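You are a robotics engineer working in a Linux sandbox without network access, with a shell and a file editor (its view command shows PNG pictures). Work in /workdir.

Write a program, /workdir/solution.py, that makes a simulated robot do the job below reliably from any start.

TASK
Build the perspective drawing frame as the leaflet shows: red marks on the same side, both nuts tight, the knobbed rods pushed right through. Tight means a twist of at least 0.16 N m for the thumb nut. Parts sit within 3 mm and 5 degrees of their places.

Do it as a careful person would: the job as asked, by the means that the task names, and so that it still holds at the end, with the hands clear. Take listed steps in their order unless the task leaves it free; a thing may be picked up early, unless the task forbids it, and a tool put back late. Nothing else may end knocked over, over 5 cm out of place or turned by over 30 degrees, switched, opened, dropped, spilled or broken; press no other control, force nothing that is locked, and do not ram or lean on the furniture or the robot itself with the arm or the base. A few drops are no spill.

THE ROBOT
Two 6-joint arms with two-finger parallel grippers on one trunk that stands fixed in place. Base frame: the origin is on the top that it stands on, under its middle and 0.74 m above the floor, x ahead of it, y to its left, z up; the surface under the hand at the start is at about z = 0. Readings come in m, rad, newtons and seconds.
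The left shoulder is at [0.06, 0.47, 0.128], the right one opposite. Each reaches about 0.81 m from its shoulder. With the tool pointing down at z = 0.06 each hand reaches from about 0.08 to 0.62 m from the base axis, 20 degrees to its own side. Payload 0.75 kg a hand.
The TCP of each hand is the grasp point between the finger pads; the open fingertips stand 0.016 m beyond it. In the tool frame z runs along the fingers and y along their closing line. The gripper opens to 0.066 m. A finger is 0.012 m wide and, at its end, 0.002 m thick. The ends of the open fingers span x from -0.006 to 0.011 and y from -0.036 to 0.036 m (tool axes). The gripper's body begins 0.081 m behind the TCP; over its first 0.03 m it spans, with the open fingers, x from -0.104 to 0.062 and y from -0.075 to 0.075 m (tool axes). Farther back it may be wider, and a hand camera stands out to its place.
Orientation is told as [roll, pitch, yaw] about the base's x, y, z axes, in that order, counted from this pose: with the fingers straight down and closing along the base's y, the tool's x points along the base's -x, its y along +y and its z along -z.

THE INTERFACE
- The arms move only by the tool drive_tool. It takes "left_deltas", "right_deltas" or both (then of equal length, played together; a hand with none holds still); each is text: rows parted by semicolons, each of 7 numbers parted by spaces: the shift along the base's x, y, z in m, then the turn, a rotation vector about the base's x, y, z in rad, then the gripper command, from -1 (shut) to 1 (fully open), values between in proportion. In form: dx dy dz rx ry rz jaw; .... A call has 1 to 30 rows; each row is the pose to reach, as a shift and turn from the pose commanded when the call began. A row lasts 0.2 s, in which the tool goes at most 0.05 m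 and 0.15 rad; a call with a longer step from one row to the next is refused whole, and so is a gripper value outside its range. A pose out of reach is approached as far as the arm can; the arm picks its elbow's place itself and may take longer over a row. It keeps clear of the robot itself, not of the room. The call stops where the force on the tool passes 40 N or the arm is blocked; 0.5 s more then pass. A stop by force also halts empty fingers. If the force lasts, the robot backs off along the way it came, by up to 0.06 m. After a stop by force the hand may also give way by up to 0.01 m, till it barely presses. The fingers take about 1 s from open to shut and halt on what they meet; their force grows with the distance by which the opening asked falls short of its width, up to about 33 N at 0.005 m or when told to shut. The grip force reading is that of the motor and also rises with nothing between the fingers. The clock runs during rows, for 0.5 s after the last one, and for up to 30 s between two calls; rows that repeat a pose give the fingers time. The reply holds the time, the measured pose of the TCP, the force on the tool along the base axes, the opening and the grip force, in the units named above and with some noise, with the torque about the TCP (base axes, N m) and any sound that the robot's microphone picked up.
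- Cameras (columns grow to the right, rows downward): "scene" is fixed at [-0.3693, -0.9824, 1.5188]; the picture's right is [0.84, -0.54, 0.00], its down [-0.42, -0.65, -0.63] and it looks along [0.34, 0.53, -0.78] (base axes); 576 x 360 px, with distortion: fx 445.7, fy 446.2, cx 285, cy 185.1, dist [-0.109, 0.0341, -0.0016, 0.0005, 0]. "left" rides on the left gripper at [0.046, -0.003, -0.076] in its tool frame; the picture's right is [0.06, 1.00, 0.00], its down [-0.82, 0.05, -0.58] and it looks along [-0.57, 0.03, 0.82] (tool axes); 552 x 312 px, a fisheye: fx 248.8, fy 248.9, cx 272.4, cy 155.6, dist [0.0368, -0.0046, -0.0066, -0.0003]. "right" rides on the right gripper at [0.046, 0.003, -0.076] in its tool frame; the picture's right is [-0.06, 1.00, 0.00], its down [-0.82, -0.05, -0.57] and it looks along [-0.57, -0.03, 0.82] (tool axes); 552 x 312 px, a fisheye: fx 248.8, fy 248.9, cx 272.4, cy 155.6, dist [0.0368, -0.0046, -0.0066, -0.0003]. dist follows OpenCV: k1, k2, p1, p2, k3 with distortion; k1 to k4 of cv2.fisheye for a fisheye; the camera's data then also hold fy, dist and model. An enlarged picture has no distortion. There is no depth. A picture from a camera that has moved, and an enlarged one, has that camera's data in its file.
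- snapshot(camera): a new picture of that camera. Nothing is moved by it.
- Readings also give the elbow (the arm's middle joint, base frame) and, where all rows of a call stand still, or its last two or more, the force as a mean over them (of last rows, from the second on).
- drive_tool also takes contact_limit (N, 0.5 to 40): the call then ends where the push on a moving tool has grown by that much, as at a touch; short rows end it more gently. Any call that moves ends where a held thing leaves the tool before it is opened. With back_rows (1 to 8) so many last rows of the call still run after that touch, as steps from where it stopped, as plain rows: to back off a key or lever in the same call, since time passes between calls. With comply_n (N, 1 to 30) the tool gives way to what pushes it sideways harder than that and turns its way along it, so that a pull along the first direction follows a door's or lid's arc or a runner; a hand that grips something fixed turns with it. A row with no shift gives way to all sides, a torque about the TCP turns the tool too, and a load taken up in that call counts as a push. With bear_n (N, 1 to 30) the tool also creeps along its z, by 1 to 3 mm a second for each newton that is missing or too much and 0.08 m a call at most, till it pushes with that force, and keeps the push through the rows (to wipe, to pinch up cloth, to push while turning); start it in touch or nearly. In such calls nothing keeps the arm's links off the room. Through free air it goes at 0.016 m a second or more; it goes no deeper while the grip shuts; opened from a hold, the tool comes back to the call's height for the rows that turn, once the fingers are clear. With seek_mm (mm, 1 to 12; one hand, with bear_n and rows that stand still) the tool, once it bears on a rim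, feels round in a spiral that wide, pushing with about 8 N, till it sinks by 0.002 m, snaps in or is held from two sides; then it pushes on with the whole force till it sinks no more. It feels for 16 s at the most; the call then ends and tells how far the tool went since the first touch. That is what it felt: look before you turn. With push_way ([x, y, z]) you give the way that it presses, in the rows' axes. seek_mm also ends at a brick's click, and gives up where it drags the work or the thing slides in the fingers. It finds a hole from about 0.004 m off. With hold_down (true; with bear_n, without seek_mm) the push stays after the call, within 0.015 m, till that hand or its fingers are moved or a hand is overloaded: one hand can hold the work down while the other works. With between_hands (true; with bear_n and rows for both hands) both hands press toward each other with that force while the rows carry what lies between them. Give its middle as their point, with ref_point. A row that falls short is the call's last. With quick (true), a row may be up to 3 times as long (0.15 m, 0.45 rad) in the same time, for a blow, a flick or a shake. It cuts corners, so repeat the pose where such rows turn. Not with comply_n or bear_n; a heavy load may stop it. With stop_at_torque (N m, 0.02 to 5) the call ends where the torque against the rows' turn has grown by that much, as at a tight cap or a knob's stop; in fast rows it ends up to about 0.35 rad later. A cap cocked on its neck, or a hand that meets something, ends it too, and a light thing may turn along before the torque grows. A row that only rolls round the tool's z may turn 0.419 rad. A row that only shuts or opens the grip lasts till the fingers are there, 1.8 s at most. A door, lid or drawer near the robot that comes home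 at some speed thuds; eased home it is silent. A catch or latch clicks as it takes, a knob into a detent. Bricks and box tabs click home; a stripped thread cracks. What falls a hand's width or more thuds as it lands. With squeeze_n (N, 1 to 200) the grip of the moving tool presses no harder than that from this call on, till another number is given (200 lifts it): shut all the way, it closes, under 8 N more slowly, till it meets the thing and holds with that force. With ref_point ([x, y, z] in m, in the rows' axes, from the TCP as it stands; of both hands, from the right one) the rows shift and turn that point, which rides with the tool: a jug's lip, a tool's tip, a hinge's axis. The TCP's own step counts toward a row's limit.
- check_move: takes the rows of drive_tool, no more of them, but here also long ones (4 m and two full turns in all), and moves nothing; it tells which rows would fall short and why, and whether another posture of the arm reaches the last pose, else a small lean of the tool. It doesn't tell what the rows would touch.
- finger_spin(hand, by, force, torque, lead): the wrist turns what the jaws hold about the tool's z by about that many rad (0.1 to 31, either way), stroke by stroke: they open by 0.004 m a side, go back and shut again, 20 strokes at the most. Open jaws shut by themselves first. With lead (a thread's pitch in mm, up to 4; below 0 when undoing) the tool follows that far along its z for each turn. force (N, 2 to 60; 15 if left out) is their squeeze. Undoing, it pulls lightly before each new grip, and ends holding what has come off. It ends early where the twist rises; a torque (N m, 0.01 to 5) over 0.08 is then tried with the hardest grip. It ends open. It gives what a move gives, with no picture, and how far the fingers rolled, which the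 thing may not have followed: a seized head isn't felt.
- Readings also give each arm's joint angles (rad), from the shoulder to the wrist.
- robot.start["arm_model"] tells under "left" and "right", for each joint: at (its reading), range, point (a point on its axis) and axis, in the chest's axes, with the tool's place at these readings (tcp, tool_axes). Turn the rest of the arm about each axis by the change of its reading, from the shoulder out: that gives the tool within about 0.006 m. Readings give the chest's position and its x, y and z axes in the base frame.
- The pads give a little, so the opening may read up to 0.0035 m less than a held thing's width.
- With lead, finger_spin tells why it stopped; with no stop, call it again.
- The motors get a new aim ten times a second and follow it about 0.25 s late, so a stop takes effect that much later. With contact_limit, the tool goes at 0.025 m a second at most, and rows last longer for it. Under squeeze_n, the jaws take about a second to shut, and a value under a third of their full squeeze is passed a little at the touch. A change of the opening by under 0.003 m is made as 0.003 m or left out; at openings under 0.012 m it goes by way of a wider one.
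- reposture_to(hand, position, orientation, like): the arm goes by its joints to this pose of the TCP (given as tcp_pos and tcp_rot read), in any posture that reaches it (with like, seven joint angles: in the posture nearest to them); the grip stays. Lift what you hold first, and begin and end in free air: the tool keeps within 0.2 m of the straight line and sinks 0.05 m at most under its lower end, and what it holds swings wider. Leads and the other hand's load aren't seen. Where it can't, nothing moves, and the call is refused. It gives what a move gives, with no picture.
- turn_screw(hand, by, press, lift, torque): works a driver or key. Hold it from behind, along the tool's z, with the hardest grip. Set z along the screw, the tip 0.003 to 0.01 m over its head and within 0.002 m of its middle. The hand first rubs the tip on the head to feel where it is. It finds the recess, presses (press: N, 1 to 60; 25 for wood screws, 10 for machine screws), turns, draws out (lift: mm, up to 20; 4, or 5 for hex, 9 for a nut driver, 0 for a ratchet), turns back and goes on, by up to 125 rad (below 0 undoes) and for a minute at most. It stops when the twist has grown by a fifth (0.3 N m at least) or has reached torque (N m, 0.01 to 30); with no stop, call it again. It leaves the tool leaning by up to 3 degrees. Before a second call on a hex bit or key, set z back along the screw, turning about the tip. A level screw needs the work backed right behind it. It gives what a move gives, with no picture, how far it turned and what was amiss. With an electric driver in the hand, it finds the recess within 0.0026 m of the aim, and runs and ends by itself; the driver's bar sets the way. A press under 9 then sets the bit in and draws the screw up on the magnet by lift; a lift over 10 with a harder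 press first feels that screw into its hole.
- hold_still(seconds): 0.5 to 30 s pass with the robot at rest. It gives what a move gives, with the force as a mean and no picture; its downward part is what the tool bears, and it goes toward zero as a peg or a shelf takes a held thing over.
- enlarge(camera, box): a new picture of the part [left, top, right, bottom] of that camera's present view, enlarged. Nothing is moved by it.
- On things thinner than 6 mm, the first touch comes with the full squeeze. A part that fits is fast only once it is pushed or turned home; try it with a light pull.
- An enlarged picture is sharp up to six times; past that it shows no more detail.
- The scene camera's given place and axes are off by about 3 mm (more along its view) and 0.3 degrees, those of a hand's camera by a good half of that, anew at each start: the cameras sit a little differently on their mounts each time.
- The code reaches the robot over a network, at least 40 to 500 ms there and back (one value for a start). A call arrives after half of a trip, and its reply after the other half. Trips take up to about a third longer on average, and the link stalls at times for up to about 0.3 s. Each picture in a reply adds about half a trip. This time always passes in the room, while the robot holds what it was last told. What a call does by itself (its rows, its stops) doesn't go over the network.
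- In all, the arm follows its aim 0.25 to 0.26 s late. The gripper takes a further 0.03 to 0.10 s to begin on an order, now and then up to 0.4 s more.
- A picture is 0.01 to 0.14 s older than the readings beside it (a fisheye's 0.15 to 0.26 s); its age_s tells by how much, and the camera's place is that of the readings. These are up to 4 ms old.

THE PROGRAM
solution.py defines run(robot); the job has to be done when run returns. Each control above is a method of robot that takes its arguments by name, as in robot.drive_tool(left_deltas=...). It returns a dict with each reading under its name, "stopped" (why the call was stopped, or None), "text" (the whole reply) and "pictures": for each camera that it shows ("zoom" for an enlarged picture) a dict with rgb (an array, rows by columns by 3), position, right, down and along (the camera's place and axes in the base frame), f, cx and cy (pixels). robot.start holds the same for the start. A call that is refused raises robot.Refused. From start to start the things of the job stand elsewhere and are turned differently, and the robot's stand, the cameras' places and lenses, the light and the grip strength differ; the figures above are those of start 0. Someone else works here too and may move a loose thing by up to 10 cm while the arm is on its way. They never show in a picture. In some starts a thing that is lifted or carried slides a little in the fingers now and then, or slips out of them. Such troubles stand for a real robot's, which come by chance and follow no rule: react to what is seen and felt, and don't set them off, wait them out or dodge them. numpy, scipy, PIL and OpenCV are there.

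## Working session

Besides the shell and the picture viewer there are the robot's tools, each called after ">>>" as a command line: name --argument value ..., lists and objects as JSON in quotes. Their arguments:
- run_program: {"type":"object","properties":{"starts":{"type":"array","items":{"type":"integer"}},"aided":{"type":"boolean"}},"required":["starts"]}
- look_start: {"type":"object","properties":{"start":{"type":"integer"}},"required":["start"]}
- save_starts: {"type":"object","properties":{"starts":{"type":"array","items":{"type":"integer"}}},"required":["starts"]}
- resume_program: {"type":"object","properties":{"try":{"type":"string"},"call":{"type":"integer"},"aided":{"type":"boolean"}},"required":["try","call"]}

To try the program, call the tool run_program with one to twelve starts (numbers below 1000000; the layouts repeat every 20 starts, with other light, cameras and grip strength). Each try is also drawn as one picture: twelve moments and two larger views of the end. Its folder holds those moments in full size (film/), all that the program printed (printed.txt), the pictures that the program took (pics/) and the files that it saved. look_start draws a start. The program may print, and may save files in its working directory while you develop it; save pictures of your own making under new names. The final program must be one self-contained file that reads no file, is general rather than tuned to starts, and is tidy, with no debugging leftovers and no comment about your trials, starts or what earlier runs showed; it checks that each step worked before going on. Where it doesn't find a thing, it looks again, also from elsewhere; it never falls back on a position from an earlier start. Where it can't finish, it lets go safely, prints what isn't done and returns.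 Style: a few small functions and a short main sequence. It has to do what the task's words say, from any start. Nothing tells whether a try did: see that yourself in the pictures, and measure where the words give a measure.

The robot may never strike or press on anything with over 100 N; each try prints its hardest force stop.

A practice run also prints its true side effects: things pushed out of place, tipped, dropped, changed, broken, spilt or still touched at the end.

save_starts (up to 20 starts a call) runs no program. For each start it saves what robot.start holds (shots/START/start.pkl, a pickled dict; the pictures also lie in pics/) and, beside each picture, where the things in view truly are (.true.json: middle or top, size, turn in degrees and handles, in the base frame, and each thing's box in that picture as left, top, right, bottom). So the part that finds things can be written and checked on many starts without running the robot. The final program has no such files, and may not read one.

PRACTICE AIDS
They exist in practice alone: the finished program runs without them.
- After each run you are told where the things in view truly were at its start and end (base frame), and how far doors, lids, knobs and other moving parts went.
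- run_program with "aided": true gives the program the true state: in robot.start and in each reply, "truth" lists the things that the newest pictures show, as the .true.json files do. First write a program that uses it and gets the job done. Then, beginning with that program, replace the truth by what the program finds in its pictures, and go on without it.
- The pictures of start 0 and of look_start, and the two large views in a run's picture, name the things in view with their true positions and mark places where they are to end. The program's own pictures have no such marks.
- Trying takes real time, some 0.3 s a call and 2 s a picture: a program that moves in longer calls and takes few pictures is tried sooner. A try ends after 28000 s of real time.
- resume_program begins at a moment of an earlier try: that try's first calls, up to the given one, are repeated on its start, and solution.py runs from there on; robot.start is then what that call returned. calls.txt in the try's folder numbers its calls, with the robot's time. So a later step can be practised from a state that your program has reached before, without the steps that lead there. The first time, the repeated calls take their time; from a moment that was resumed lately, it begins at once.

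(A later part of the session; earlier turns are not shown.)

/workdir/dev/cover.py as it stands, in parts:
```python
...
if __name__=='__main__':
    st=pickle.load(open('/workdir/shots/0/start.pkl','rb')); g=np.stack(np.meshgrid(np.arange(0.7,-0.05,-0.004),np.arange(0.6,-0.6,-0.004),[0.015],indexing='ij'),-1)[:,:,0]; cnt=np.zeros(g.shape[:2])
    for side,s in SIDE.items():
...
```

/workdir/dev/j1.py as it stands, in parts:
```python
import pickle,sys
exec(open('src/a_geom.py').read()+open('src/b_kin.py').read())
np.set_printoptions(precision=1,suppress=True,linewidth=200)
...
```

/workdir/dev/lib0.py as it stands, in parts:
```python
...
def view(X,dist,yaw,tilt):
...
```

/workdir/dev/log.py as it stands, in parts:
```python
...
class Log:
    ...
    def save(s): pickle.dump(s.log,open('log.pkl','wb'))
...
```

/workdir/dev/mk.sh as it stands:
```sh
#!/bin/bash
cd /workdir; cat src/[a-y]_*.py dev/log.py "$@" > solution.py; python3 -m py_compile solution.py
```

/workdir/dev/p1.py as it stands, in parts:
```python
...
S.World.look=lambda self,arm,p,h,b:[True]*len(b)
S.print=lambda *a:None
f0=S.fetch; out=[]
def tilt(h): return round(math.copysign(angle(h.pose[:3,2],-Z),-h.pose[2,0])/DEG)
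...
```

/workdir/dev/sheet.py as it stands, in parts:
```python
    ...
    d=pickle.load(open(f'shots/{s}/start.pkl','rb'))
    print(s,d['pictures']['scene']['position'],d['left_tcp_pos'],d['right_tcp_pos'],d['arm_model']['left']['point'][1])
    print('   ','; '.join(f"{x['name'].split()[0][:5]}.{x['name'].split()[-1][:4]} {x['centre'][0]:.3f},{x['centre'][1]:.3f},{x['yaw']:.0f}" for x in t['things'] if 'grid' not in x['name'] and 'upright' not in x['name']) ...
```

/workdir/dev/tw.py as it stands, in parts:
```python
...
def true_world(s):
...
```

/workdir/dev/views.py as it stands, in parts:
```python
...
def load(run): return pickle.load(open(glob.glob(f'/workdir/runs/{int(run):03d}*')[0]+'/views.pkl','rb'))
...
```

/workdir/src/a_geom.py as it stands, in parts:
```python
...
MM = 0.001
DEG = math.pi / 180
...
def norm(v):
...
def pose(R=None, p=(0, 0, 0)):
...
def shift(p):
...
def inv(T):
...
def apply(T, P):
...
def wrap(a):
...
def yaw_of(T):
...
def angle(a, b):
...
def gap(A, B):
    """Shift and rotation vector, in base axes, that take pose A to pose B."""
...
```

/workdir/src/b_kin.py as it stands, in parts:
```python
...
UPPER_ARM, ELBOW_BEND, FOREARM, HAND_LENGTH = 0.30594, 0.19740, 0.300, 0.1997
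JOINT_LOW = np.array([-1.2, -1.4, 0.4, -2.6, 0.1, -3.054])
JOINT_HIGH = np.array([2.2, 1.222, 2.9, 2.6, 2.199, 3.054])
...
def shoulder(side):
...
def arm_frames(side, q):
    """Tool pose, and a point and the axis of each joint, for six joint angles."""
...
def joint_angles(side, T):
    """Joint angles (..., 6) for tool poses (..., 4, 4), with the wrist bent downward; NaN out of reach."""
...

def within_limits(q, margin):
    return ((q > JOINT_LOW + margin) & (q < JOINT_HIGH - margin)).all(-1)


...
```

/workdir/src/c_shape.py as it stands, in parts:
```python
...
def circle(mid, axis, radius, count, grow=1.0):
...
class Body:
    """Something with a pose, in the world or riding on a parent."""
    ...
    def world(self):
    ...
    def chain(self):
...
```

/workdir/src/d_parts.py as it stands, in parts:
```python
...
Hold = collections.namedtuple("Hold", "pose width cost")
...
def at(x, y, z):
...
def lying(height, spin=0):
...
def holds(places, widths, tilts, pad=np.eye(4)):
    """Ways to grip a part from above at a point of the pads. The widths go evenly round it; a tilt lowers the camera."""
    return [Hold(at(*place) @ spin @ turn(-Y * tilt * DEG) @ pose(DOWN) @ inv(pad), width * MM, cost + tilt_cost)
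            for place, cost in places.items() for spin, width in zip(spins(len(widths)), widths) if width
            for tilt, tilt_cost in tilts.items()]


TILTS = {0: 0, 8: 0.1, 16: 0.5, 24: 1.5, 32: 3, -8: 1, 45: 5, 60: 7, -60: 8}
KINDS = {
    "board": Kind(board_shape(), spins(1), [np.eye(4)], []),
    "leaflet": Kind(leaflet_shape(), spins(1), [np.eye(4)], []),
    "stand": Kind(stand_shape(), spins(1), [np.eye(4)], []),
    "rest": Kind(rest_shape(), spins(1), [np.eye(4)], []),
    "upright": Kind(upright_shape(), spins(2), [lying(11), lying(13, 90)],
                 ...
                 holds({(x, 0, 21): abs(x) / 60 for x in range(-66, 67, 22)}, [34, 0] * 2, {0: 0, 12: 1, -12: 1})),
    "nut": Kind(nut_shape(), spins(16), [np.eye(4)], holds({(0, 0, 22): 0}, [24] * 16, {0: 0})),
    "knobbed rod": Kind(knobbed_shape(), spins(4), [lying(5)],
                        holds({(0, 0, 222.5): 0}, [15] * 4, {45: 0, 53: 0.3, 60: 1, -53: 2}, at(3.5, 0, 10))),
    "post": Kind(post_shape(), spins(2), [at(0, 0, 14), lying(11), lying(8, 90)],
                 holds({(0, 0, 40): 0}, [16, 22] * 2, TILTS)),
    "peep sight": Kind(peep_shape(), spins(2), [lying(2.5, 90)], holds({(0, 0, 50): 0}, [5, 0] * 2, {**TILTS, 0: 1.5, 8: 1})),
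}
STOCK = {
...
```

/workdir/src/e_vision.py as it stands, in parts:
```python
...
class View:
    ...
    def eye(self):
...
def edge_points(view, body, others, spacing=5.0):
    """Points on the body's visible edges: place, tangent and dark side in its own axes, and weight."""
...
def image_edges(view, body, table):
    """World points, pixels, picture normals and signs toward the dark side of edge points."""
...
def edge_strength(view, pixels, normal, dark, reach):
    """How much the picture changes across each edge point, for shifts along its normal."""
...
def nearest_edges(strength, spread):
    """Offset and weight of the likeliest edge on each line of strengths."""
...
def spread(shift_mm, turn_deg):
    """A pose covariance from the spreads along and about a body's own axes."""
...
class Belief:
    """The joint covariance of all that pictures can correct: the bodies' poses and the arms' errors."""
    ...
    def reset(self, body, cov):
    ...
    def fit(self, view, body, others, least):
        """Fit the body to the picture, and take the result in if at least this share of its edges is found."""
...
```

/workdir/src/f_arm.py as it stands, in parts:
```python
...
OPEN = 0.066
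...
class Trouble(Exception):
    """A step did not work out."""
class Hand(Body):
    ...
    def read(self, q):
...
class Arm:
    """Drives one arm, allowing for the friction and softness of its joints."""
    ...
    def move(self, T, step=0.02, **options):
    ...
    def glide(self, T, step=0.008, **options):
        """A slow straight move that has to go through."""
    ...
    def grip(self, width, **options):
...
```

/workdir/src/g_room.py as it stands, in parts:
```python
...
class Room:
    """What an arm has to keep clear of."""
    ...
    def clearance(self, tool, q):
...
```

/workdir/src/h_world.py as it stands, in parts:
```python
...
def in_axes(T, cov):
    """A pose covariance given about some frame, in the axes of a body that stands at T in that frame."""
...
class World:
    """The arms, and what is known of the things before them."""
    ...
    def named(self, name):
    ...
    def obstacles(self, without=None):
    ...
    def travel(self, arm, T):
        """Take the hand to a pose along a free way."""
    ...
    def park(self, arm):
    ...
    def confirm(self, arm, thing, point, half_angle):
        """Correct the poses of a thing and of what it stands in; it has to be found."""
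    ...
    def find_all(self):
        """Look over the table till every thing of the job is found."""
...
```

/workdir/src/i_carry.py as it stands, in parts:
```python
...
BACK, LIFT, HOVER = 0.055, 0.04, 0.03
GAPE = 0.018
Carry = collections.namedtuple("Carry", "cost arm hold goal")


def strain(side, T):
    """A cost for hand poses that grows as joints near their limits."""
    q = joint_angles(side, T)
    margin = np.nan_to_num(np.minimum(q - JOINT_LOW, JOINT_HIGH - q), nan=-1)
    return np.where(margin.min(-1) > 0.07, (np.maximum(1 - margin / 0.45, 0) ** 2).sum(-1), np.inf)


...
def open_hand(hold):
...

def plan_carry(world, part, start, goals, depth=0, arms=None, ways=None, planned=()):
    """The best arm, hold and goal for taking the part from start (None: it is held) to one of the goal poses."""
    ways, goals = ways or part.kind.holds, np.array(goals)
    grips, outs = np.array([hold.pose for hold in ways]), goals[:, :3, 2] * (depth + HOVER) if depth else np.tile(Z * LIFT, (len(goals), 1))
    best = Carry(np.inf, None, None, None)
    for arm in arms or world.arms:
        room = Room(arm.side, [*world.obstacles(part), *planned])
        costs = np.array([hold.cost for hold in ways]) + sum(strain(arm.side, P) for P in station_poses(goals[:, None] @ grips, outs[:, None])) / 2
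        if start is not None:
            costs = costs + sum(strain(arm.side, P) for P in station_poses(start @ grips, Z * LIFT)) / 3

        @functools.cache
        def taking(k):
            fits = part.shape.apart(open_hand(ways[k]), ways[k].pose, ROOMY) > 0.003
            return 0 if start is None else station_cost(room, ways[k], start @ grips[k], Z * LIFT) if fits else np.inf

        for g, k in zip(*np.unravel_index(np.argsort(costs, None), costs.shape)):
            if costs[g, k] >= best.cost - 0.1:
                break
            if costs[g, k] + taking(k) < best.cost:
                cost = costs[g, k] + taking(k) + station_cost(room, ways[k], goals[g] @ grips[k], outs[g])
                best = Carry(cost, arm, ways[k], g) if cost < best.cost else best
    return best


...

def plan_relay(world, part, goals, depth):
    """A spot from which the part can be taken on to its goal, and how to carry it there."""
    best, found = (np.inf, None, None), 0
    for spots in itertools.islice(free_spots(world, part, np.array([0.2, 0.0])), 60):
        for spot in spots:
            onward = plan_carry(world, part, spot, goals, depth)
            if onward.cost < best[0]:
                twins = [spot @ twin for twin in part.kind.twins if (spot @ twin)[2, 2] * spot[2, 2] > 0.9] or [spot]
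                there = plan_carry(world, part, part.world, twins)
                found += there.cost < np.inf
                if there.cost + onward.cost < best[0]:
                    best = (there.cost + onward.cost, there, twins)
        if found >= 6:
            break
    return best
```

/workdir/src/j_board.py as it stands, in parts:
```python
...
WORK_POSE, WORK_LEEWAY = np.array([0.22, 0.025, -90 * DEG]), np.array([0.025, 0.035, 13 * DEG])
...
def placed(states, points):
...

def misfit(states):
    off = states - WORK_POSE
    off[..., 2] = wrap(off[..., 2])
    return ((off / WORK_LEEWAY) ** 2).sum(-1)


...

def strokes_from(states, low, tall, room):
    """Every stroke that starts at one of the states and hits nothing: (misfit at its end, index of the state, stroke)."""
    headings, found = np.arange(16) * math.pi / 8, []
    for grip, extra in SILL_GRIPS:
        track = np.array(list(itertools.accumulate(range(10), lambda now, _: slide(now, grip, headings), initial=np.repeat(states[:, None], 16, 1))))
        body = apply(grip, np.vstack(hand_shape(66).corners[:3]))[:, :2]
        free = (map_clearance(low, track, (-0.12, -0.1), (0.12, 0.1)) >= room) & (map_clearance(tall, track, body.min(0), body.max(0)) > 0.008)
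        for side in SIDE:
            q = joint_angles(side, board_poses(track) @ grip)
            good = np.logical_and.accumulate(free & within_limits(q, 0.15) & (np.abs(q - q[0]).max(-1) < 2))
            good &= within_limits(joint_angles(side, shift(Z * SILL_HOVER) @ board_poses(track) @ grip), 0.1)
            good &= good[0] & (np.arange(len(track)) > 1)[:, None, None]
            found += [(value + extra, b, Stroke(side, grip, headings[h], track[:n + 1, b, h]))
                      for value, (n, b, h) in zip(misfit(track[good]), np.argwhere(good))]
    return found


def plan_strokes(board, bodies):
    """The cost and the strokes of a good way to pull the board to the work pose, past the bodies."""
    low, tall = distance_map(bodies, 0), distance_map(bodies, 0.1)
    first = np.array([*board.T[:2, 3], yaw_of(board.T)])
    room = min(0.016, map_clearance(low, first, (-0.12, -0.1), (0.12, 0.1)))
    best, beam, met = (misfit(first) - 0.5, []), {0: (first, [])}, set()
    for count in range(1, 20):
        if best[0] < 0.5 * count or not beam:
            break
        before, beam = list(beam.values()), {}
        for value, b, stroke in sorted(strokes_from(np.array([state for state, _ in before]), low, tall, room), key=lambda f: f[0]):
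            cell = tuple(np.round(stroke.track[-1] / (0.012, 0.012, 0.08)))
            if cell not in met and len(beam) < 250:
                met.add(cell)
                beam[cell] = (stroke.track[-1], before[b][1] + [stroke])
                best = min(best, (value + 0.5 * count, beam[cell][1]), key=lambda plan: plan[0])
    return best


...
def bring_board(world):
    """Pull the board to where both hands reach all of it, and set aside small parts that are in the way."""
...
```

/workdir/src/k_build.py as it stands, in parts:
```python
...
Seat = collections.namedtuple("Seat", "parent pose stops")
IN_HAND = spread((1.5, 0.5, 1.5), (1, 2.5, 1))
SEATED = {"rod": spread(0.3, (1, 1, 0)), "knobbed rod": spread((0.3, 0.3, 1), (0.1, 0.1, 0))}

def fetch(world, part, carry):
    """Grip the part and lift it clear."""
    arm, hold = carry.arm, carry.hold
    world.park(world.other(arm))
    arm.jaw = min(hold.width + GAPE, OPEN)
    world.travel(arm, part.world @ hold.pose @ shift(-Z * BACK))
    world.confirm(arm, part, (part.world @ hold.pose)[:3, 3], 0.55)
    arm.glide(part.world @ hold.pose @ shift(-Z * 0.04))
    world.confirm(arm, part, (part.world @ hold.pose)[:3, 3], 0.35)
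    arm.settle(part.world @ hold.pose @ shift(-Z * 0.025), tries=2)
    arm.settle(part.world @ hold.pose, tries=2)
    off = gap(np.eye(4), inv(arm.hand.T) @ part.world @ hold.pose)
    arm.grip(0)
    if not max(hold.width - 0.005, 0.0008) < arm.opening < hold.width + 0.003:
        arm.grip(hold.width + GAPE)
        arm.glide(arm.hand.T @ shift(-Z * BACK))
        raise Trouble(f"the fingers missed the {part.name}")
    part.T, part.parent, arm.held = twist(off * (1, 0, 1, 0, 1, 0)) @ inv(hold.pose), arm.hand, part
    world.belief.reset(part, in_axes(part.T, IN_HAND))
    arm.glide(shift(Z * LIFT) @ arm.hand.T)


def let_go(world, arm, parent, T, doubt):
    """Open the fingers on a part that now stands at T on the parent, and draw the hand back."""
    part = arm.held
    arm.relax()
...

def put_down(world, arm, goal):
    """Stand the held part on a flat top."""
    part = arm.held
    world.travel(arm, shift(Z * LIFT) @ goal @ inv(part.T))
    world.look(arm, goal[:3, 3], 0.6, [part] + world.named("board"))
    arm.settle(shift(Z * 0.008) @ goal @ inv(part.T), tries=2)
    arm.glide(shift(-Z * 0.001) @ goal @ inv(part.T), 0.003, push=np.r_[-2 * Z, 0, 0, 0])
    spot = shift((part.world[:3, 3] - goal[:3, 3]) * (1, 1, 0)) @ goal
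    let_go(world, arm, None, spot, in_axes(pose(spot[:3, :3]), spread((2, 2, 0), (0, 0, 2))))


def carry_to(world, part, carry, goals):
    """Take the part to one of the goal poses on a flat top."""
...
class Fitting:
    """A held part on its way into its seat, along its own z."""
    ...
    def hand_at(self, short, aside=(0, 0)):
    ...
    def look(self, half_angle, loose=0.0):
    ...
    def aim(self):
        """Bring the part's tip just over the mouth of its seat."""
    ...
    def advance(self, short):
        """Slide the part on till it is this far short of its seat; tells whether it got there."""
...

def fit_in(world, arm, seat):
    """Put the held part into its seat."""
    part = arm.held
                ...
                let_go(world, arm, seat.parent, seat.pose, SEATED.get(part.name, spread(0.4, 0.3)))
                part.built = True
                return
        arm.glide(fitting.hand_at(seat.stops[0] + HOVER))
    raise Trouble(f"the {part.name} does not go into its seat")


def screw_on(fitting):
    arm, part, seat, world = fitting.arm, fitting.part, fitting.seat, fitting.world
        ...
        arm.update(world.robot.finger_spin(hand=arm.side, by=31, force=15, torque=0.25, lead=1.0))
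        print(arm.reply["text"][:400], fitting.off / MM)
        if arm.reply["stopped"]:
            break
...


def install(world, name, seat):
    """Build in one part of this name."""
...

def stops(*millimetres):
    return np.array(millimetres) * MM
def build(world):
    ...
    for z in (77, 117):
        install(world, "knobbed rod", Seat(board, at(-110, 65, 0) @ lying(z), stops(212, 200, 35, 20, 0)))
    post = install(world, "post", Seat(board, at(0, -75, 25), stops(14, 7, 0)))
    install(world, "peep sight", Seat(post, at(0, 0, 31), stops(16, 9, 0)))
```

```bash
cd /workdir && cat > /tmp/dbg.py <<'E'
import sys; sys.path.insert(0,'/workdir/dev'); A=sys.argv[1:]; sys.argv=['x']
exec(open('/workdir/dev/p1.py').read())
def culprit(W,arm,part,h,P):
    q=joint_angles(arm.side,P)
    if not within_limits(q,0.07): return 'q'+str(np.flatnonzero(~((q>JOINT_LOW+.07)&(q<JOINT_HIGH-.07))).tolist())
    c,n=min((Room(arm.side,[b]).clearance(open_hand(h),q),b.name) for b in W.obstacles(part)); return f'{c*1e3:.0f}{n[:3]}'
for a in A:
    s,name=a.split(':'); W=true_world(int(s)); arm=W.arms[name in('nut','knobbed rod')]
    for part in W.named(name):
        print(s,name,part.world[:3,3],round(yaw_of(part.world)/DEG),part.world[:3,2],round(norm(part.world[:2,3]-shoulder(arm.side)[:2]),3))
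        L=[(tilt(h),k,culprit(W,arm,part,h,part.world@h.pose),culprit(W,arm,part,h,part.world@h.pose@shift(-Z*BACK))) for k,h in enumerate(part.kind.holds) if (part.world@h.pose)[2,2]<-0.3]
        print('   ',' '.join(f'{t}#{k}:{c}/{d}' for t,k,c,d in L[:18]))
E
OMP_NUM_THREADS=1 python3 /tmp/dbg.py "1:knobbed rod" "15:knobbed rod" 7:nut 9:nut 14:nut "17:peep sight" 19:post 15:post 2>&1 | tail -40
```

```text
1 knobbed rod [ 0.25 -0.14  0.02] -106 [-0.28 -0.96  0.  ] 0.383
    45#0:q[2]/q[2] 53#1:q[2]/q[2] 60#2:q[2]/-27rob -53#11:q[2]/q[2]
1 knobbed rod [ 0.3  -0.15  0.02] -106 [-0.28 -0.96  0.  ] 0.398
    45#0:q[2]/-5rob 53#1:7rob/-2rob 60#2:9rob/3rob -53#11:7rob/-1rob
15 knobbed rod [ 0.22 -0.11  0.02] -112 [-0.37 -0.93  0.  ] 0.396
    45#0:q[2]/q[0, 2] 53#1:q[2]/q[1, 2] 60#2:q[2]/q[2] -53#11:q[2]/q[2]
15 knobbed rod [ 0.27 -0.13  0.02] -112 [-0.37 -0.93  0.  ] 0.401
    45#0:q[2]/q[2] 53#1:q[2]/q[2] 60#2:q[2]/q[2] -53#11:q[2]/q[2]
7 nut [ 0.46 -0.04  0.  ] 31 [0. 0. 1.] 0.587
    0#0:6boa/q[2] 0#1:6boa/q[2] 0#2:6boa/q[2] 0#3:6boa/q[2] 0#4:6boa/q[2] 0#5:6boa/q[2] 0#6:6boa/q[2] 0#7:6boa/q[2] 0#8:6boa/q[2] 0#9:q[5]/q[2, 5] 0#10:6boa/q[2] 0#11:6boa/q[2] 0#12:6boa/q[2] 0#13:6boa/q[2] 0#14:6boa/q[2] 0#15:6boa/q[2]
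7 nut [ 0.48 -0.1   0.  ] 148 [0. 0. 1.] 0.555
    0#0:6boa/22boa 0#1:6boa/22boa 0#2:6boa/22boa 0#3:q[5]/q[5] 0#4:6boa/22boa 0#5:6boa/22boa 0#6:6boa/22boa 0#7:6boa/22boa 0#8:6boa/22boa 0#9:6boa/22boa 0#10:6boa/22boa 0#11:6boa/22boa 0#12:6boa/22boa 0#13:6boa/22boa 0#14:6boa/22boa 0#15:6boa/22boa
9 nut [ 0.42 -0.16  0.  ] 69 [0. 0. 1.] 0.474
    0#0:6boa/22boa 0#1:6boa/22boa 0#2:6boa/22boa 0#3:6boa/22boa 0#4:6boa/22boa 0#5:6boa/22boa 0#6:6boa/22boa 0#7:q[5]/q[5] 0#8:6boa/22boa 0#9:6boa/22boa 0#10:6boa/22boa 0#11:6boa/22boa 0#12:6boa/22boa 0#13:6boa/22boa 0#14:6boa/22boa 0#15:6boa/22boa
9 nut [ 0.51 -0.15  0.  ] 147 [0. 0. 1.] 0.55
    0#0:-17lea/-9lea 0#1:-15lea/3lea 0#2:1lea/1lea 0#3:q[5]/q[5] 0#4:-15lea/-3lea 0#5:-8lea/9lea 0#6:-13lea/-12lea 0#7:-17lea/-6lea 0#8:-17lea/-10lea 0#9:-13lea/5lea 0#10:-10lea/-10lea 0#11:-35lea/-25lea 0#12:-37lea/-23lea 0#13:-11lea/7lea 0#14:-11lea/-11lea 0#15:-18lea/-6lea
14 nut [0.47 0.05 0.  ] -76 [0. 0. 1.] 0.658
    0#0:q[1, 2, 3, 4, 5]/q[1, 2, 3, 4, 5] 0#1:q[1, 2, 3, 4, 5]/q[1, 2, 3, 4, 5] 0#2:q[1, 2, 3, 4, 5]/q[1, 2, 3, 4, 5] 0#3:q[1, 2, 3, 4, 5]/q[1, 2, 3, 4, 5] 0#4:q[1, 2, 3, 4, 5]/q[1, 2, 3, 4, 5] 0#5:q[1, 2, 3, 4, 5]/q[1, 2, 3, 4, 5] 0#6:q[1, 2, 3, 4, 5]/q[1, 2, 3, 4, 5] 0#7:q[1, 2, 3, 4, 5]/q[1, 2, 3, 4, 5] 0#8:q[1, 2, 3, 4, 5]/q[1, 2, 3, 4, 5] 0#9:q[1, 2, 3, 4, 5]/q[1, 2, 3, 4, 5] 0#10:q[1, 2, 3, 4, 5]/q[1, 2, 3, 4, 5] 0#11:q[1, 2, 3, 4, 5]/q[1, 2, 3, 4, 5] 0#12:q[1, 2, 3, 4, 5]/q[1, 2, 3, 4, 5] 0#13:q[1, 2, 3, 4, 5]/q[1, 2, 3, 4, 5] 0#14:q[1, 2, 3, 4, 5]/q[1, 2, 3, 4, 5] 0#15:q[1, 2, 3, 4, 5]/q[1, 2, 3, 4, 5]
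14 nut [ 0.52 -0.17  0.  ] 119 [0. 0. 1.] 0.548
    0#0:3lea/5lea 0#1:1lea/11lea 0#2:2lea/5lea 0#3:6boa/20lea 0#4:q[5]/q[5] 0#5:6boa/14lea 0#6:6boa/13lea 0#7:6boa/22boa 0#8:1lea/6lea 0#9:2lea/9lea 0#10:2lea/6lea 0#11:6boa/22boa 0#12:-7lea/-7lea 0#13:-21lea/-11lea 0#14:-15lea/3lea 0#15:6boa/22boa
17 peep sight [0.35 0.11 0.01] -88 [0. 0. 1.] 0.464
    0#0:-16rod/17rod 8#1:-16rod/10rod 16#2:-15rod/-0rod 24#3:-16rod/-13rod 32#4:-16rod/-10rod -8#5:-6rod/22boa 45#6:-28rod/-13rod 60#7:-41rod/-19rod -60#8:q[1, 2, 3, 4, 5]/q[1, 2, 3, 4, 5] 0#9:-10rod/22boa 8#10:-2rod/22boa 16#11:8rod/22boa 24#12:13sta/22boa 32#13:13sta/q[4] -8#14:-22rod/15rod 45#15:q[4]/q[1, 2, 3, 4, 5] 60#16:q[1, 2, 3, 4, 5]/q[1, 2, 3, 4, 5] -60#17:-41rod/-16rod
19 post [0.35 0.4  0.01] 66 [0.41 0.91 0.  ] 0.302
    24#3:-47boa/-25boa 32#4:-30boa/-0boa 45#6:-1boa/22boa 60#7:-3boa/22boa -60#26:-7boa/22boa
15 post [0.33 0.42 0.01] 61 [ 0.87 -0.48  0.  ] 0.278
    -60#17:-10boa/21lea 24#30:-50boa/q[4] 32#31:-33boa/-3boa 45#33:-4boa/11lea 60#34:-6boa/21lea
```

```bash
cd /workdir && python3 - <<'E'
p='src/d_parts.py'; s=open(p).read()
s=s.replace("holds({(0, 0, 22): 0}, [24] * 16, {0: 0})","holds({(0, 0, 22): 0}, [24] * 16, {0: 0, 15: 1, 30: 2})")
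s=s.replace("{45: 0, 53: 0.3, 60: 1, -53: 2}, at(3.5, 0, 10))),","{45: 0, 53: 0.3, 60: 1}, at(3.5, 0, 10))\n                        + holds({(0, 0, 150): 0, (0, 0, 180): 0}, [5] * 4, {70: 0, 80: 0.5, 90: 1}, at(3, 0, 8))),")
s=s.replace("holds({(0, 0, 50): 0}, [5, 0] * 2, {**TILTS, 0: 1.5, 8: 1})),","holds({(0, 0, 50): 0}, [5, 0] * 2, {**TILTS, 0: 1.5, 8: 1})\n                       + holds({(0, 0, 46): 4}, [0, 36] * 2, TILTS)),")
s=s.replace("holds({(0, 0, 40): 0}, [16, 22] * 2, TILTS)","holds({(0, 0, 33): 0}, [16, 22] * 2, TILTS, at(2, 0, 7))")
open(p,'w').write(s)

p='src/i_carry.py'; s=open(p).read()
s=s.replace('''def plan_carry(''','''def off_the_top(hold, part, T):
    """The hold, raised where need be to keep the fingertips off the top on which the part rests."""
    floor = 0 if part.parent else apply(T, part.shape.skin)[:, 2].min()
    lack = floor + 0.0025 - apply(T @ hold.pose, FINGERTIP)[:, 2].min()
    return Hold(inv(T) @ shift(Z * lack) @ T @ hold.pose, hold.width, hold.cost + lack / 0.008) if 0 < lack < 0.009 else hold


def plan_carry(''')
s=s.replace('''    ways, goals = ways or part.kind.holds, np.array(goals)
''','''    ways, goals = ways or part.kind.holds, np.array(goals)
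    ways = ways if start is None else [off_the_top(hold, part, start) for hold in ways]
''')
s=s.replace("GAPE = 0.018\n","GAPE = 0.018\nFINGERTIP = np.array([(-1.1, 0, 16.1), (8.9, 0, 16.1)]) * MM\n")
s=s.replace("def plan_relay(world, part, goals, depth):","def plan_relay(world, part, goals, depth, ways):").replace("plan_carry(world, part, spot, goals, depth)","plan_carry(world, part, spot, goals, depth, ways=ways)")
open(p,'w').write(s)

p='src/k_build.py'; s=open(p).read()
s=s.replace('''    """Grip the part and lift it clear."""''','''    """Grip the part."""''')
s=s.replace('''    world.belief.reset(part, in_axes(part.T, IN_HAND))
    arm.glide(shift(Z * LIFT) @ arm.hand.T)
''','''    world.belief.reset(part, in_axes(part.T, IN_HAND))


def pick_up(world, part, carry):
    fetch(world, part, carry)
    carry.arm.glide(shift(Z * LIFT) @ carry.arm.hand.T)
''')
s=s.replace('''    fetch(world, part, carry)
    put_down(''','''    pick_up(world, part, carry)
    put_down(''')
a=s.index('def fit_in'); b=s.index('def screw_on')
s=s[:a].rstrip()+'''

    def finish(self):
        """Slide the part the rest of the way and let go; tells whether it got home."""
        if not all(self.advance(short) for short in self.seat.stops[1:] if short < self.off[2] or short == 0):
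            return False
        self.look(0.6, 1.0)
        if abs(self.off[2]) > 0.003:
            return False
        let_go(self.world, self.arm, self.seat.parent, self.seat.pose, SEATED.get(self.part.name, spread(0.4, 0.3)))
        return True


def seat_poses(part, seat):
    return [seat.parent.world @ seat.pose @ twin for twin in part.kind.twins]


def fit_in(world, arm, seat):
    """Put the held part into its seat."""
    part = arm.held
    held = Hold(inv(part.T), arm.opening + 0.002, 0)
    carry = plan_carry(world, part, None, seat_poses(part, seat), seat.stops[0], [arm], [held])
    if carry.arm is None:
        raise Trouble(f"the {part.name} cannot be brought to its seat as it is held")
    fitting = Fitting(world, arm, seat, part.kind.twins[carry.goal])
    world.travel(arm, fitting.hand_at(seat.stops[0] + HOVER))
    for _ in range(3):
        fitting.aim()
        if screw_on(fitting) if part.name == "nut" else fitting.finish():
            return
        arm.glide(fitting.hand_at(seat.stops[0] + HOVER))
    raise Trouble(f"the {part.name} does not go into its seat")


def push_home(world, part, seat):
    """Take a new grip on a part that is on its way into its seat, and finish."""
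    carry = plan_carry(world, part, part.world, seat_poses(part, seat)[:1], norm(part.T[:3, 3] - seat.pose[:3, 3]))
    if carry.arm is None:
        raise Trouble(f"the {part.name} cannot be gripped to push it home")
    fetch(world, part, carry)
    if not Fitting(world, carry.arm, seat, np.eye(4)).finish():
        raise Trouble(f"the {part.name} does not go home")


'''+s[b:]
s=s.replace('''    part.built = True
    world.confirm(arm, part, part.middle, 0.3)
''','''    world.look(arm, part.middle, 0.3, part.chain()[::-1])
    return True
''')
a=s.index('def install'); b=s.index('def stops')
s=s[:a]+'''def best_carry(world, parts, seat, ways):
    plans = [(plan_carry(world, part, part.world, seat_poses(part, seat), seat.stops[0], ways=ways), part) for part in parts]
    return min(plans, key=lambda plan: plan[0].cost)


def install(world, name, seat, halfway=None):
    """Build in one part of this name: in one go, with a new grip halfway in, or by way of a spot on the table."""
    parts = [part for part in world.named(name) if not part.built]
    ways = [hold for hold in KINDS[name].holds if name != "nut" or hold.pose[2, 2] < -0.999]
    for _ in range(3):
        for target in [seat, halfway][:1 + bool(halfway)]:
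            carry, part = best_carry(world, parts, target, ways)
            if carry.arm:
                pick_up(world, part, carry)
                fit_in(world, carry.arm, target)
                if target is halfway:
                    push_home(world, part, seat)
                part.built = True
                return part
        (_, carry, spots), part = min(((plan_relay(world, part, seat_poses(part, seat), seat.stops[0], ways), part) for part in parts), key=lambda c: c[0][0])
        if not carry:
            break
        carry_to(world, part, carry, spots)
    raise Trouble(f"no way is found to bring a {name} to its seat")


'''+s[b:]
s=s.replace('''        install(world, "knobbed rod", Seat(board, at(-110, 65, 0) @ lying(z), stops(212, 200, 35, 20, 0)))
''','''        install(world, "knobbed rod", Seat(board, at(-110, 65, 0) @ lying(z), stops(212, 200, 35, 20, 0)),
                halfway=Seat(board, at(-8, 65, 0) @ lying(z), stops(110, 98, 0)))
''')
open(p,'w').write(s)

p='src/j_board.py'; s=open(p).read()
s=s.replace('''def misfit(states):
    off = states - WORK_POSE
    off[..., 2] = wrap(off[..., 2])
    return ((off / WORK_LEEWAY) ** 2).sum(-1)
''','''def misfit(states, stock):
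    """A cost for working with the board here: off the work pose, or with the frame close to parts still to be fetched."""
    off = states - WORK_POSE
    off[..., 2] = wrap(off[..., 2])
    x, y = placed(states, np.array([(-0.091, 0.065)]))
    near = np.hypot(x - stock[:, 0], y - stock[:, 1]).min(-1)
    return ((off / WORK_LEEWAY) ** 2).sum(-1) + (np.maximum(0.115 - near, 0) / 0.012) ** 2
''')
s=s.replace("def strokes_from(states, low, tall, room):","def strokes_from(states, low, tall, room, stock):").replace("misfit(track[good])","misfit(track[good], stock)").replace("misfit(first)","misfit(first, stock)").replace("low, tall, room), key","low, tall, room, stock), key")
s=s.replace('''    first = np.array([*board.T''','''    stock = np.array([body.world[:3, 3] for body in bodies if body.parent])
    first = np.array([*board.T''')
open(p,'w').write(s)
E
sed -i 's/^def tilt(h).*/def tilt(h): return round(math.copysign(angle(h.pose[:3,2],-Z),-h.pose[2,0])\/DEG)/' dev/p1.py
cat > dev/trace.py <<'E'

# ---- development tracing
import traceback, os
TR=open('trace.txt','w'); ST=dict(n=0,L=None,view=None,drawn=[],t0=time.process_time())
def note(*a):
    print(f"[{len(ST['L'].log)-1} {ST['L'].last['time']:.0f}s]",*a,file=TR,flush=True)
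def f1(v,k=1e3): return '('+' '.join(f'{x*k:.1f}' for x in v)+')'
def d6(d): return f1(d[:3])+f1(d[3:],1/DEG)
def overlay():
    v=ST['view']
    if v is None: return
    im=np.ascontiguousarray((255*(v.rgb[...,::-1]/255)**0.75).astype(np.uint8))
    for px,good in ST['drawn']:
        for p,g in zip(px,good): cv2.circle(im,(int(round(p[0])),int(round(p[1]))),0 if g else 1,(0,255,0) if g else (0,0,255),-1)
    cv2.putText(im,str(v.call),(4,18),0,0.6,(0,255,255),2); cv2.imwrite(f'o{v.call:04d}.jpg',im,[1,88]); ST['view']=None; ST['drawn']=[]
_pic=Arm.picture
def pic_(self,point,half):
    overlay(); v=_pic(self,point,half); v.call=len(ST['L'].log)-1; ST['view']=v; return v
Arm.picture=pic_
_bfit=Belief.fit
def bfit_(self,view,body,others,least):
    before=inv(view.camera.world)@body.world; f=_bfit(self,view,body,others,least)
    c=body.shape.skin.mean(0); d=np.r_[view.camera.world[:3,:3]@(apply(f.result,c)-apply(before,c)),view.camera.world[:3,:3]@gap(before,f.result)[3:]]
    if f.seen>0 or view is ST['view']: note(f'   fit@{view.call} {body.name} {f.share:.2f}x{f.seen:.0f} moved {d6(d)}','' if f.share>=least else 'REJECTED')
    if view is ST['view']:
        b=Body('b',body.shape,view.camera.world@f.result); t=edge_points(view,b,[o for o in others if o is not body])
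        if len(t):
            _,px,n,dk=image_edges(view,b,t); off,w=nearest_edges(edge_strength(view,px,n,dk,2),1.2); ST['drawn'].append((px,(w>0)&(np.abs(off)<1.3)))
    return f
Belief.fit=bfit_
_follow=Arm.follow
def follow_(self,joints,push=None,**o):
    r=_follow(self,joints,push,**o); T=arm_frames(self.side,joints[-1])[0]
    note(f'   {self.side[0]} n{len(joints)} to {f1(T[:3,3])} miss {d6(gap(T,self.hand.T))} F{f1(self.force,1)} op {self.opening*1e3:.1f}','' if push is None else 'push',r or ''); return r
Arm.follow=follow_
def traced(owner,name,show=lambda *a,**k:'',after=lambda r,*a,**k:None):
    f=getattr(owner,name) if owner else globals()[name]
    def g(*a,**k):
        s=show(*a,**k)
        if s is not None: note(name,s)
        try: r=f(*a,**k)
        except Trouble as e: note('TROUBLE in',name,e); raise
        s=after(r,*a,**k)
        if s is not None: note(name,'->',s)
        return r
    setattr(owner,name,g) if owner else globals().__setitem__(name,g)
def where(t): return f'{t.name} {f1(t.middle)} yaw {yaw_of(t.world)/DEG:.1f} z {f1(t.world[:3,2],1)}'
def tilt_(h): return round(math.copysign(angle(h.pose[:3,2],-Z),-h.pose[2,0])/DEG)
traced(None,'fetch',lambda w,p,c:f'{where(p)} by {c.arm.side} tilt {tilt_(c.hold)} w {c.hold.width*1e3:.0f} cost {c.cost:.1f} cpu {time.process_time()-ST["t0"]:.0f}',lambda r,w,p,c:f'opening {c.arm.opening*1e3:.1f}')
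traced(None,'put_down',lambda w,a,g:f1(g[:3,3]))
traced(None,'pull',lambda w,b,s:f'{s.side} {f1(s.track[0][:2])} {s.track[0][2]/DEG:.0f} to {f1(s.track[-1][:2])} {s.track[-1][2]/DEG:.0f} tilt {angle(s.grip[:3,2],-Z)/DEG:.0f}',lambda r,w,b,s:where(b))
traced(None,'install',lambda w,n,*a,**k:'===== '+n,lambda r,*a,**k:'done')
traced(World,'search',lambda *a,**k:None,lambda r,w,t,*a,**k:where(t) if r else f'{t.name} NOT FOUND')
traced(Fitting,'aim',lambda f:None,lambda r,f:d6(f.off))
traced(Fitting,'advance',lambda f,s:None,lambda r,f,s:f'{s*1e3:.0f} {r} {d6(f.off)}')
traced(Fitting,'feel',lambda f,*a:f'{a} at {d6(f.off)}')
traced(Fitting,'look',lambda *a:None,lambda r,f,*a:f'{r} off {d6(f.off)}')
_run=run
def run(robot):
    L=ST['L']=Log(robot)
    try: _run(L)
    except Exception: traceback.print_exc(); traceback.print_exc(file=TR)
    finally: overlay(); L.save(); note('cpu',time.process_time()-ST['t0']); TR.close()
E
cat > src/m_main.py <<'E'


def run(robot):
    world = World(robot)
    try:
        world.find_all()
        bring_board(world)
        build(world)
    except Trouble as trouble:
        print("Not done:", trouble)
    for arm in world.arms:
        arm.grip(OPEN if arm.held else arm.jaw)
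        arm.held = None
        arm.move(arm.hand.T @ shift(-Z * 0.03))
        world.park(arm)
E
sed -i 's/print(arm.reply\["text"\]\[:400\], fitting.off \/ MM)/note(arm.reply["stopped"], arm.reply["text"][:600].replace("\\n", " | "), d6(fitting.off))/' src/k_build.py
sed -i 's/^S.print=lambda \*a:None/S.note=S.d6=lambda *a:None/' dev/p1.py
export OMP_NUM_THREADS=1 OPENBLAS_NUM_THREADS=1; (timeout 570 python3 dev/p1.py 1 7 9 14 > /tmp/o1 2>&1 &  timeout 570 python3 dev/p1.py 15 17 19 > /tmp/o2 2>&1; wait); cat /tmp/o1 /tmp/o2 | sed -E 's/ (upr|rod):l(0|8|16)\/0\.[0-9]//g; s/ nut:.0\/2.1//g' | cut -c1-600 | tail -40
```

```text
1 pos:l0/0.0 >(370,225,14) rai:r0/2.8 >(70,-175,0) B(216,28,-89) 5s rai:r0/2.5 >(170,-25,25) kno:r60/4.2 kno:r45/2.1 kno:r70/1.2 kno:r45/2.1 pos:l0/0.0 pee:l16/0.5 | 31s sim 638
7 B(218,36,-93) 5s rai:r0/2.6 nut:r15/4.4 >(170,25,25) kno:r45/2.2 kno:r45/2.1 pos:l0/0.0 pee:l16/0.5 | 31s sim 554
9 B(220,28,-91) 1s rai:r0/2.6 nut:r15/4.4 >(190,25,25) kno:r45/2.1 kno:r45/2.3 pos:l0/0.0 pee:l16/0.5 | 22s sim 501
14 B(223,23,-90) 1s rai:r0/2.4 nut:l15/4.4 >(150,-0,25) kno:r45/2.1 kno:r45/2.1 pos:l0/0.0 pee:l16/0.5 | 29s sim 511
15 >(350,-125,0) B(205,30,-90) 19s rai:r0/2.4 >(170,-0,25) TROUBLE no way is found to bring a knobbed rod to its seat | 61s sim 364
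MOCK bad row left [119.06 417.33 338.55] [-2.18 -1.04  1.94  0.2   2.67  2.95] [ 0.91 -1.04  1.94 -0.08  1.84 -0.34]
MOCK bad row left [115.67 419.63 340.4 ] [-2.15 -1.02  1.94  0.21  2.67  2.92] [-2.18 -1.04  1.94  0.2   2.67  2.95]
MOCK bad row left [114.28 420.68 341.16] [-2.14 -1.01  1.94  0.22  2.67  2.91] [-2.15 -1.02  1.94  0.21  2.67  2.92]
MOCK bad row left [118.77 408.89 344.97] [-2.12 -1.04  1.91  0.21  2.7   2.87] [-2.14 -1.01  1.94  0.22  2.67  2.91]
MOCK bad row left [123.23 396.67 348.17] [ 1.02 -1.    1.89 -0.08  1.82 -0.53] [-2.12 -1.04  1.91  0.21  2.7   2.87]
17 pos:l0/0.0 >(190,200,14) B(203,23,-76) 39s rai:r0/2.7 >(190,-50,25) kno:r45/2.1 kno:r45/2.2 pos:l0/0.1 pee:l16/2.8 | 70s sim 620
19 B(214,6,-92) 29s upr:l16/1.2 rai:r0/2.0 >(170,-25,25) kno:r45/2.2 kno:r45/2.1 pos:l45/8.6 pee:l16/0.5 | 53s sim 642
```

```bash
cd /workdir && python3 - <<'E'
p='src/b_kin.py'; s=open(p).read()
s=s.replace('''    return ((q > JOINT_LOW + margin) & (q < JOINT_HIGH - margin)).all(-1)
''','''    return leeway(q).min(-1) > margin
''').replace('''def within_limits''','''def leeway(q):
    """How far each joint is from its limits, and the wrist from standing right over the shoulder."""
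    out = UPPER_ARM * np.sin(q[..., 1:2] + ELBOW_BEND) + FOREARM * np.sin(q[..., 1:2] + q[..., 2:3])
    return np.nan_to_num(np.concatenate([np.minimum(q - JOINT_LOW, JOINT_HIGH - q), 5 * (out - 0.06)], -1), nan=-1)


def within_limits''')
open(p,'w').write(s)
p='src/i_carry.py'; s=open(p).read()
s=s.replace('''    q = joint_angles(side, T)
    margin = np.nan_to_num(np.minimum(q - JOINT_LOW, JOINT_HIGH - q), nan=-1)
''','''    margin = leeway(joint_angles(side, T))
''')
open(p,'w').write(s)
import pickle
st=pickle.load(open('shots/0/start.pkl','rb')); m=st['arm_model']['right']
print([ (k,(v if k!='joints' else [j['range'] for j in v])) for k,v in m.items()] if isinstance(m,dict) else m)
E
OMP_NUM_THREADS=1 python3 /tmp/dbg.py "15:knobbed rod" | cut -c1-900
```

```text
[('at', [0.70965, 0.12881, 0.0, 1.43728, 0.00087, 1.59645, 0.70424]), ('range', [[-3.05433, 3.05433], [-1.81514, 1.22173], [0.0, 0.0], [0.03491, 3.10669], [-3.05433, 3.05433], [-1.8326, 2.19911], [-3.05433, 3.05433]]), ('point', [[0.06, -0.47, -0.048], [0.06, -0.47, 0.0], [0.06, -0.47, 0.0], [0.134, -0.4064, 0.2899], [0.2858, -0.2761, 0.2908], [0.3616, -0.2109, 0.2913], [0.3599, -0.2123, 0.1866]]), ('axis', [[0.0, 0.0, 1.0], [-0.6516, 0.7586, 0.0], [0.0, 0.0, 0.0], [-0.6516, 0.7586, 0.0], [0.7585, 0.6516, 0.0046], [-0.6516, 0.7586, 0.0009], [-0.0165, -0.013, -0.9998]]), ('slides', [False, False, False, False, False, False, False]), ('tcp', [0.3584, -0.2135, 0.0916]), ('tool_axes', [[-0.9999, -0.0046, 0.0158], [-0.0048, 0.9999, -0.0129], [-0.0157, -0.013, -0.9998]])]
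15 knobbed rod [ 0.22 -0.11  0.02] -112 [-0.37 -0.93  0.  ] 0.396
    45#0:q[2]/q[0, 2] 53#1:q[2]/q[1, 2] 60#2:q[2]/q[2] 70#12:6res/q[5] 80#13:q[5]/q[5] 90#14:q[5]/q[5] 70#24:-13rob/-21rob 80#25:q[5]/q[5] 90#26:q[5]/q[5]
15 knobbed rod [ 0.27 -0.13  0.02] -112 [-0.37 -0.93  0.  ] 0.401
    45#0:q[2]/q[2] 53#1:q[2]/q[2] 60#2:q[2]/q[2] 70#12:6res/13rob 80#13:7res/22boa 90#14:7res/22boa 70#24:-4res/-5rob 80#25:-3res/15rob 90#26:-4res/22boa
```

```bash
cd /workdir && sed -i 's/{45: 0, 53: 0.3, 60: 1}, at(3.5/{-38: 0.5, -45: 0, -53: 0.3, -60: 1}, at(3.5/; s/{70: 0, 80: 0.5, 90: 1}/{-70: 0, -80: 0.5, -90: 1}/; s/The widths go evenly round it; a tilt lowers the camera\./The widths go evenly round it; a tilt brings the camera nearer to its foot./' src/d_parts.py
export OMP_NUM_THREADS=1 OPENBLAS_NUM_THREADS=1; (timeout 570 python3 dev/p1.py 1 5 0 > /tmp/o1 2>&1 &  timeout 570 python3 dev/p1.py 15 11 2 > /tmp/o2 2>&1; wait); cat /tmp/o1 /tmp/o2 | sed -E 's/ (upr|rod):l(0|8|16)\/0\.[0-9]//g; s/ nut:.0\/2.1//g' | cut -c1-600 | tail -40; dev/mk.sh dev/trace.py
```

```text
1 pos:l0/0.0 >(370,225,14) rai:r0/2.8 >(70,-175,0) B(216,28,-89) 5s rai:r0/2.5 >(170,-25,25) kno:r-60/5.6 kno:r-70/1.3 kno:r-45/2.1 pos:l0/0.0 pee:l16/0.5 | 35s sim 629
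5 B(225,28,-91) 2s rai:r0/2.7 >(170,-0,25) kno:r-45/2.1 kno:r-45/2.1 pos:l0/0.0 pee:l16/0.5 | 31s sim 522
0 B(220,-32,-102) 85s upr:l32/3.3 rod:l16/1.4 rai:r0/1.4 >(170,-0,25) nut:l0/2.2 kno:r-70/2.3 kno:r-53/2.7 kno:r-45/2.4 pos:l0/0.0 pee:l16/0.5 | 109s sim 622
15 >(350,-125,0) B(205,30,-90) 21s rai:r0/2.4 >(170,-0,25) kno:r-70/2.5 kno:r-45/2.1 kno:r-70/1.4 kno:r-45/2.1 TROUBLE no way is found to bring a post to its seat | 58s sim 479
11 B(214,36,-95) 1s rai:r0/2.4 >(170,-0,25) kno:r-45/2.3 kno:r-45/2.2 pos:l0/0.0 pee:l16/0.5 | 27s sim 504
2 B(223,8,-93) 1s upr:l16/1.2 rai:r0/2.3 >(170,-25,25) kno:r-45/2.2 kno:r-45/2.1 pos:l24/1.7 pee:l16/0.5 | 37s sim 523
```

>>> run_program --starts '[5,11,10]' --aided true

```text
start 5: the program ran to its end; ended at 163 s after 57 calls; force stops 0; side effects: none; picture: runs/013_start5/film.png
truly, at the start (base frame, m): weighted base board middle [0.342, 0.003, 0.019], turned -91.0 degrees; drilled upright middle [0.354, 0.362, 0.09], turned -98.0 degrees; drilled upright middle [0.345, 0.297, 0.09], turned -98.0 degrees; plain grid rod middle [0.283, 0.375, 0.085], turned -98.0 degrees; plain grid rod middle [0.277, 0.33, 0.085], turned -98.0 degrees; plain grid rod middle [0.271, 0.286, 0.085], turned -98.0 degrees; sight post middle [0.212, 0.254, 0.031], turned 94.0 degrees; peep sight middle [0.266, 0.238, 0.043], turned -98.0 degrees; knobbed grid rod middle [0.325, -0.323, 0.02], turned 171.0 degrees; knobbed grid rod middle [0.374, -0.33, 0.02], turned 171.0 degrees; head rail middle [0.169, -0.274, 0.008], turned -75.0 degrees; thumb nut middle [0.372, -0.174, 0.009], turned 70.0 degrees; thumb nut middle [0.456, -0.153, 0.009], turned 141.0 degrees; drilled stand middle [0.31, 0.297, 0.015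], turned -98.0 degrees; notched rest middle [0.35, -0.323, 0.012], turned -98.0 degrees; leaflet middle [0.656, 0.005, 0.133], turned -90.0 degrees
truly, at the end (base frame, m): weighted base board middle [0.342, 0.003, 0.019], turned -91.0 degrees; drilled upright middle [0.354, 0.362, 0.09], turned -98.0 degrees; drilled upright middle [0.345, 0.297, 0.09], turned -98.0 degrees; plain grid rod middle [0.283, 0.375, 0.085], turned -98.0 degrees; plain grid rod middle [0.277, 0.33, 0.085], turned -98.0 degrees; plain grid rod middle [0.271, 0.286, 0.085], turned -98.0 degrees; sight post middle [0.212, 0.254, 0.031], turned 94.0 degrees; peep sight middle [0.266, 0.238, 0.043], turned -98.0 degrees; knobbed grid rod middle [0.325, -0.323, 0.02], turned 171.0 degrees; knobbed grid rod middle [0.374, -0.33, 0.02], turned 171.0 degrees; head rail middle [0.169, -0.274, 0.008], turned -75.0 degrees; thumb nut middle [0.372, -0.174, 0.009], turned 70.0 degrees; thumb nut middle [0.456, -0.153, 0.009], turned 141.0 degrees; drilled stand middle [0.31, 0.297, 0.015], turned -98.0 degrees; notched rest middle [0.35, -0.323, 0.012], turned -98.0 degrees
Not done: not found: leaflet

start 11: the program ran to its end; ended at 20 s after 8 calls; force stops 0; side effects: none; picture: runs/013_start11/film.png
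truly, at the start (base frame, m): weighted base board middle [0.238, 0.032, 0.019], turned -104.0 degrees; drilled upright middle [0.316, 0.365, 0.09], turned -89.0 degrees; drilled upright middle [0.318, 0.3, 0.09], turned -89.0 degrees; plain grid rod middle [0.244, 0.366, 0.085], turned -89.0 degrees; plain grid rod middle [0.245, 0.321, 0.085], turned -89.0 degrees; plain grid rod middle [0.246, 0.276, 0.085], turned -89.0 degrees; sight post middle [0.245, 0.43, 0.031], turned 161.0 degrees; peep sight middle [0.249, 0.228, 0.043], turned -89.0 degrees; knobbed grid rod middle [0.339, -0.29, 0.02], turned -179.0 degrees; knobbed grid rod middle [0.389, -0.289, 0.02], turned -179.0 degrees; head rail middle [0.189, -0.325, 0.008], turned 104.0 degrees; thumb nut middle [0.418, -0.053, 0.009], turned 118.0 degrees; thumb nut middle [0.469, -0.167, 0.009], turned -167.0 degrees; drilled stand middle [0.283, 0.294, 0.015], turned -89.0 degrees; leaflet middle [0.56, 0.119, 0.133], turned -91.0 degrees; notched rest middle [0.364, -0.286, 0.012], turned -88.0 degrees
truly, at the end (base frame, m): weighted base board middle [0.238, 0.032, 0.019], turned -104.0 degrees; drilled upright middle [0.316, 0.365, 0.09], turned -89.0 degrees; drilled upright middle [0.318, 0.3, 0.09], turned -89.0 degrees; plain grid rod middle [0.244, 0.366, 0.085], turned -89.0 degrees; plain grid rod middle [0.245, 0.321, 0.085], turned -89.0 degrees; plain grid rod middle [0.246, 0.276, 0.085], turned -89.0 degrees; sight post middle [0.245, 0.43, 0.031], turned 161.0 degrees; peep sight middle [0.249, 0.228, 0.043], turned -89.0 degrees; knobbed grid rod middle [0.339, -0.29, 0.02], turned -179.0 degrees; knobbed grid rod middle [0.389, -0.289, 0.02], turned -179.0 degrees; head rail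 middle [0.189, -0.325, 0.008], turned 104.0 degrees; thumb nut middle [0.418, -0.053, 0.009], turned 118.0 degrees; thumb nut middle [0.469, -0.167, 0.009], turned -167.0 degrees; drilled stand middle [0.283, 0.294, 0.015], turned -89.0 degrees; notched rest middle [0.364, -0.286, 0.012], turned -88.0 degrees
Not done: a pose is out of the right arm's reach

start 10: the program ran to its end; ended at 167 s after 55 calls; force stops 0; side effects: none; picture: runs/013_start10/film.png
truly, at the start (base frame, m): weighted base board middle [0.252, 0.072, 0.019], turned 21.0 degrees; drilled upright middle [0.288, 0.39, 0.09], turned -120.0 degrees; drilled upright middle [0.255, 0.334, 0.09], turned -120.0 degrees; plain grid rod middle [0.231, 0.425, 0.085], turned -122.0 degrees; plain grid rod middle [0.205, 0.39, 0.085], turned -120.0 degrees; plain grid rod middle [0.182, 0.351, 0.085], turned -120.0 degrees; sight post middle [0.383, 0.476, 0.031], turned -2.0 degrees; peep sight middle [0.16, 0.308, 0.043], turned -120.0 degrees; knobbed grid rod middle [0.384, -0.234, 0.02], turned 165.0 degrees; knobbed grid rod middle [0.432, -0.247, 0.02], turned 165.0 degrees; head rail middle [0.163, -0.239, 0.008], turned 49.0 degrees; thumb nut middle [0.451, 0.078, 0.009], turned 93.0 degrees; thumb nut middle [0.504, -0.227, 0.009], turned -98.0 degrees; drilled stand middle [0.223, 0.347, 0.015], turned -120.0 degrees; notched rest middle [0.409, -0.238, 0.012], turned -105.0 degrees; leaflet middle [0.615, 0.1, 0.133], turned -91.0 degrees
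truly, at the end (base frame, m): weighted base board middle [0.252, 0.072, 0.019], turned 21.0 degrees; drilled upright middle [0.288, 0.39, 0.09], turned -120.0 degrees; drilled upright middle [0.255, 0.334, 0.09], turned -120.0 degrees; plain grid rod middle [0.231, 0.425, 0.085], turned -122.0 degrees; plain grid rod middle [0.205, 0.39, 0.085], turned -120.0 degrees; plain grid rod middle [0.182, 0.351, 0.085], turned -120.0 degrees; sight post middle [0.383, 0.476, 0.031], turned -2.0 degrees; peep sight middle [0.16, 0.308, 0.043], turned -120.0 degrees; knobbed grid rod middle [0.384, -0.234, 0.02], turned 165.0 degrees; knobbed grid rod middle [0.432, -0.247, 0.02], turned 165.0 degrees; head rail middle [0.163, -0.239, 0.008], turned 49.0 degrees; thumb nut middle [0.451, 0.078, 0.009], turned 93.0 degrees; thumb nut middle [0.504, -0.227, 0.009], turned -98.0 degrees; drilled stand middle [0.223, 0.347, 0.015], turned -120.0 degrees; notched rest middle [0.409, -0.238, 0.012], turned -105.0 degrees
Not done: not found: leaflet
```

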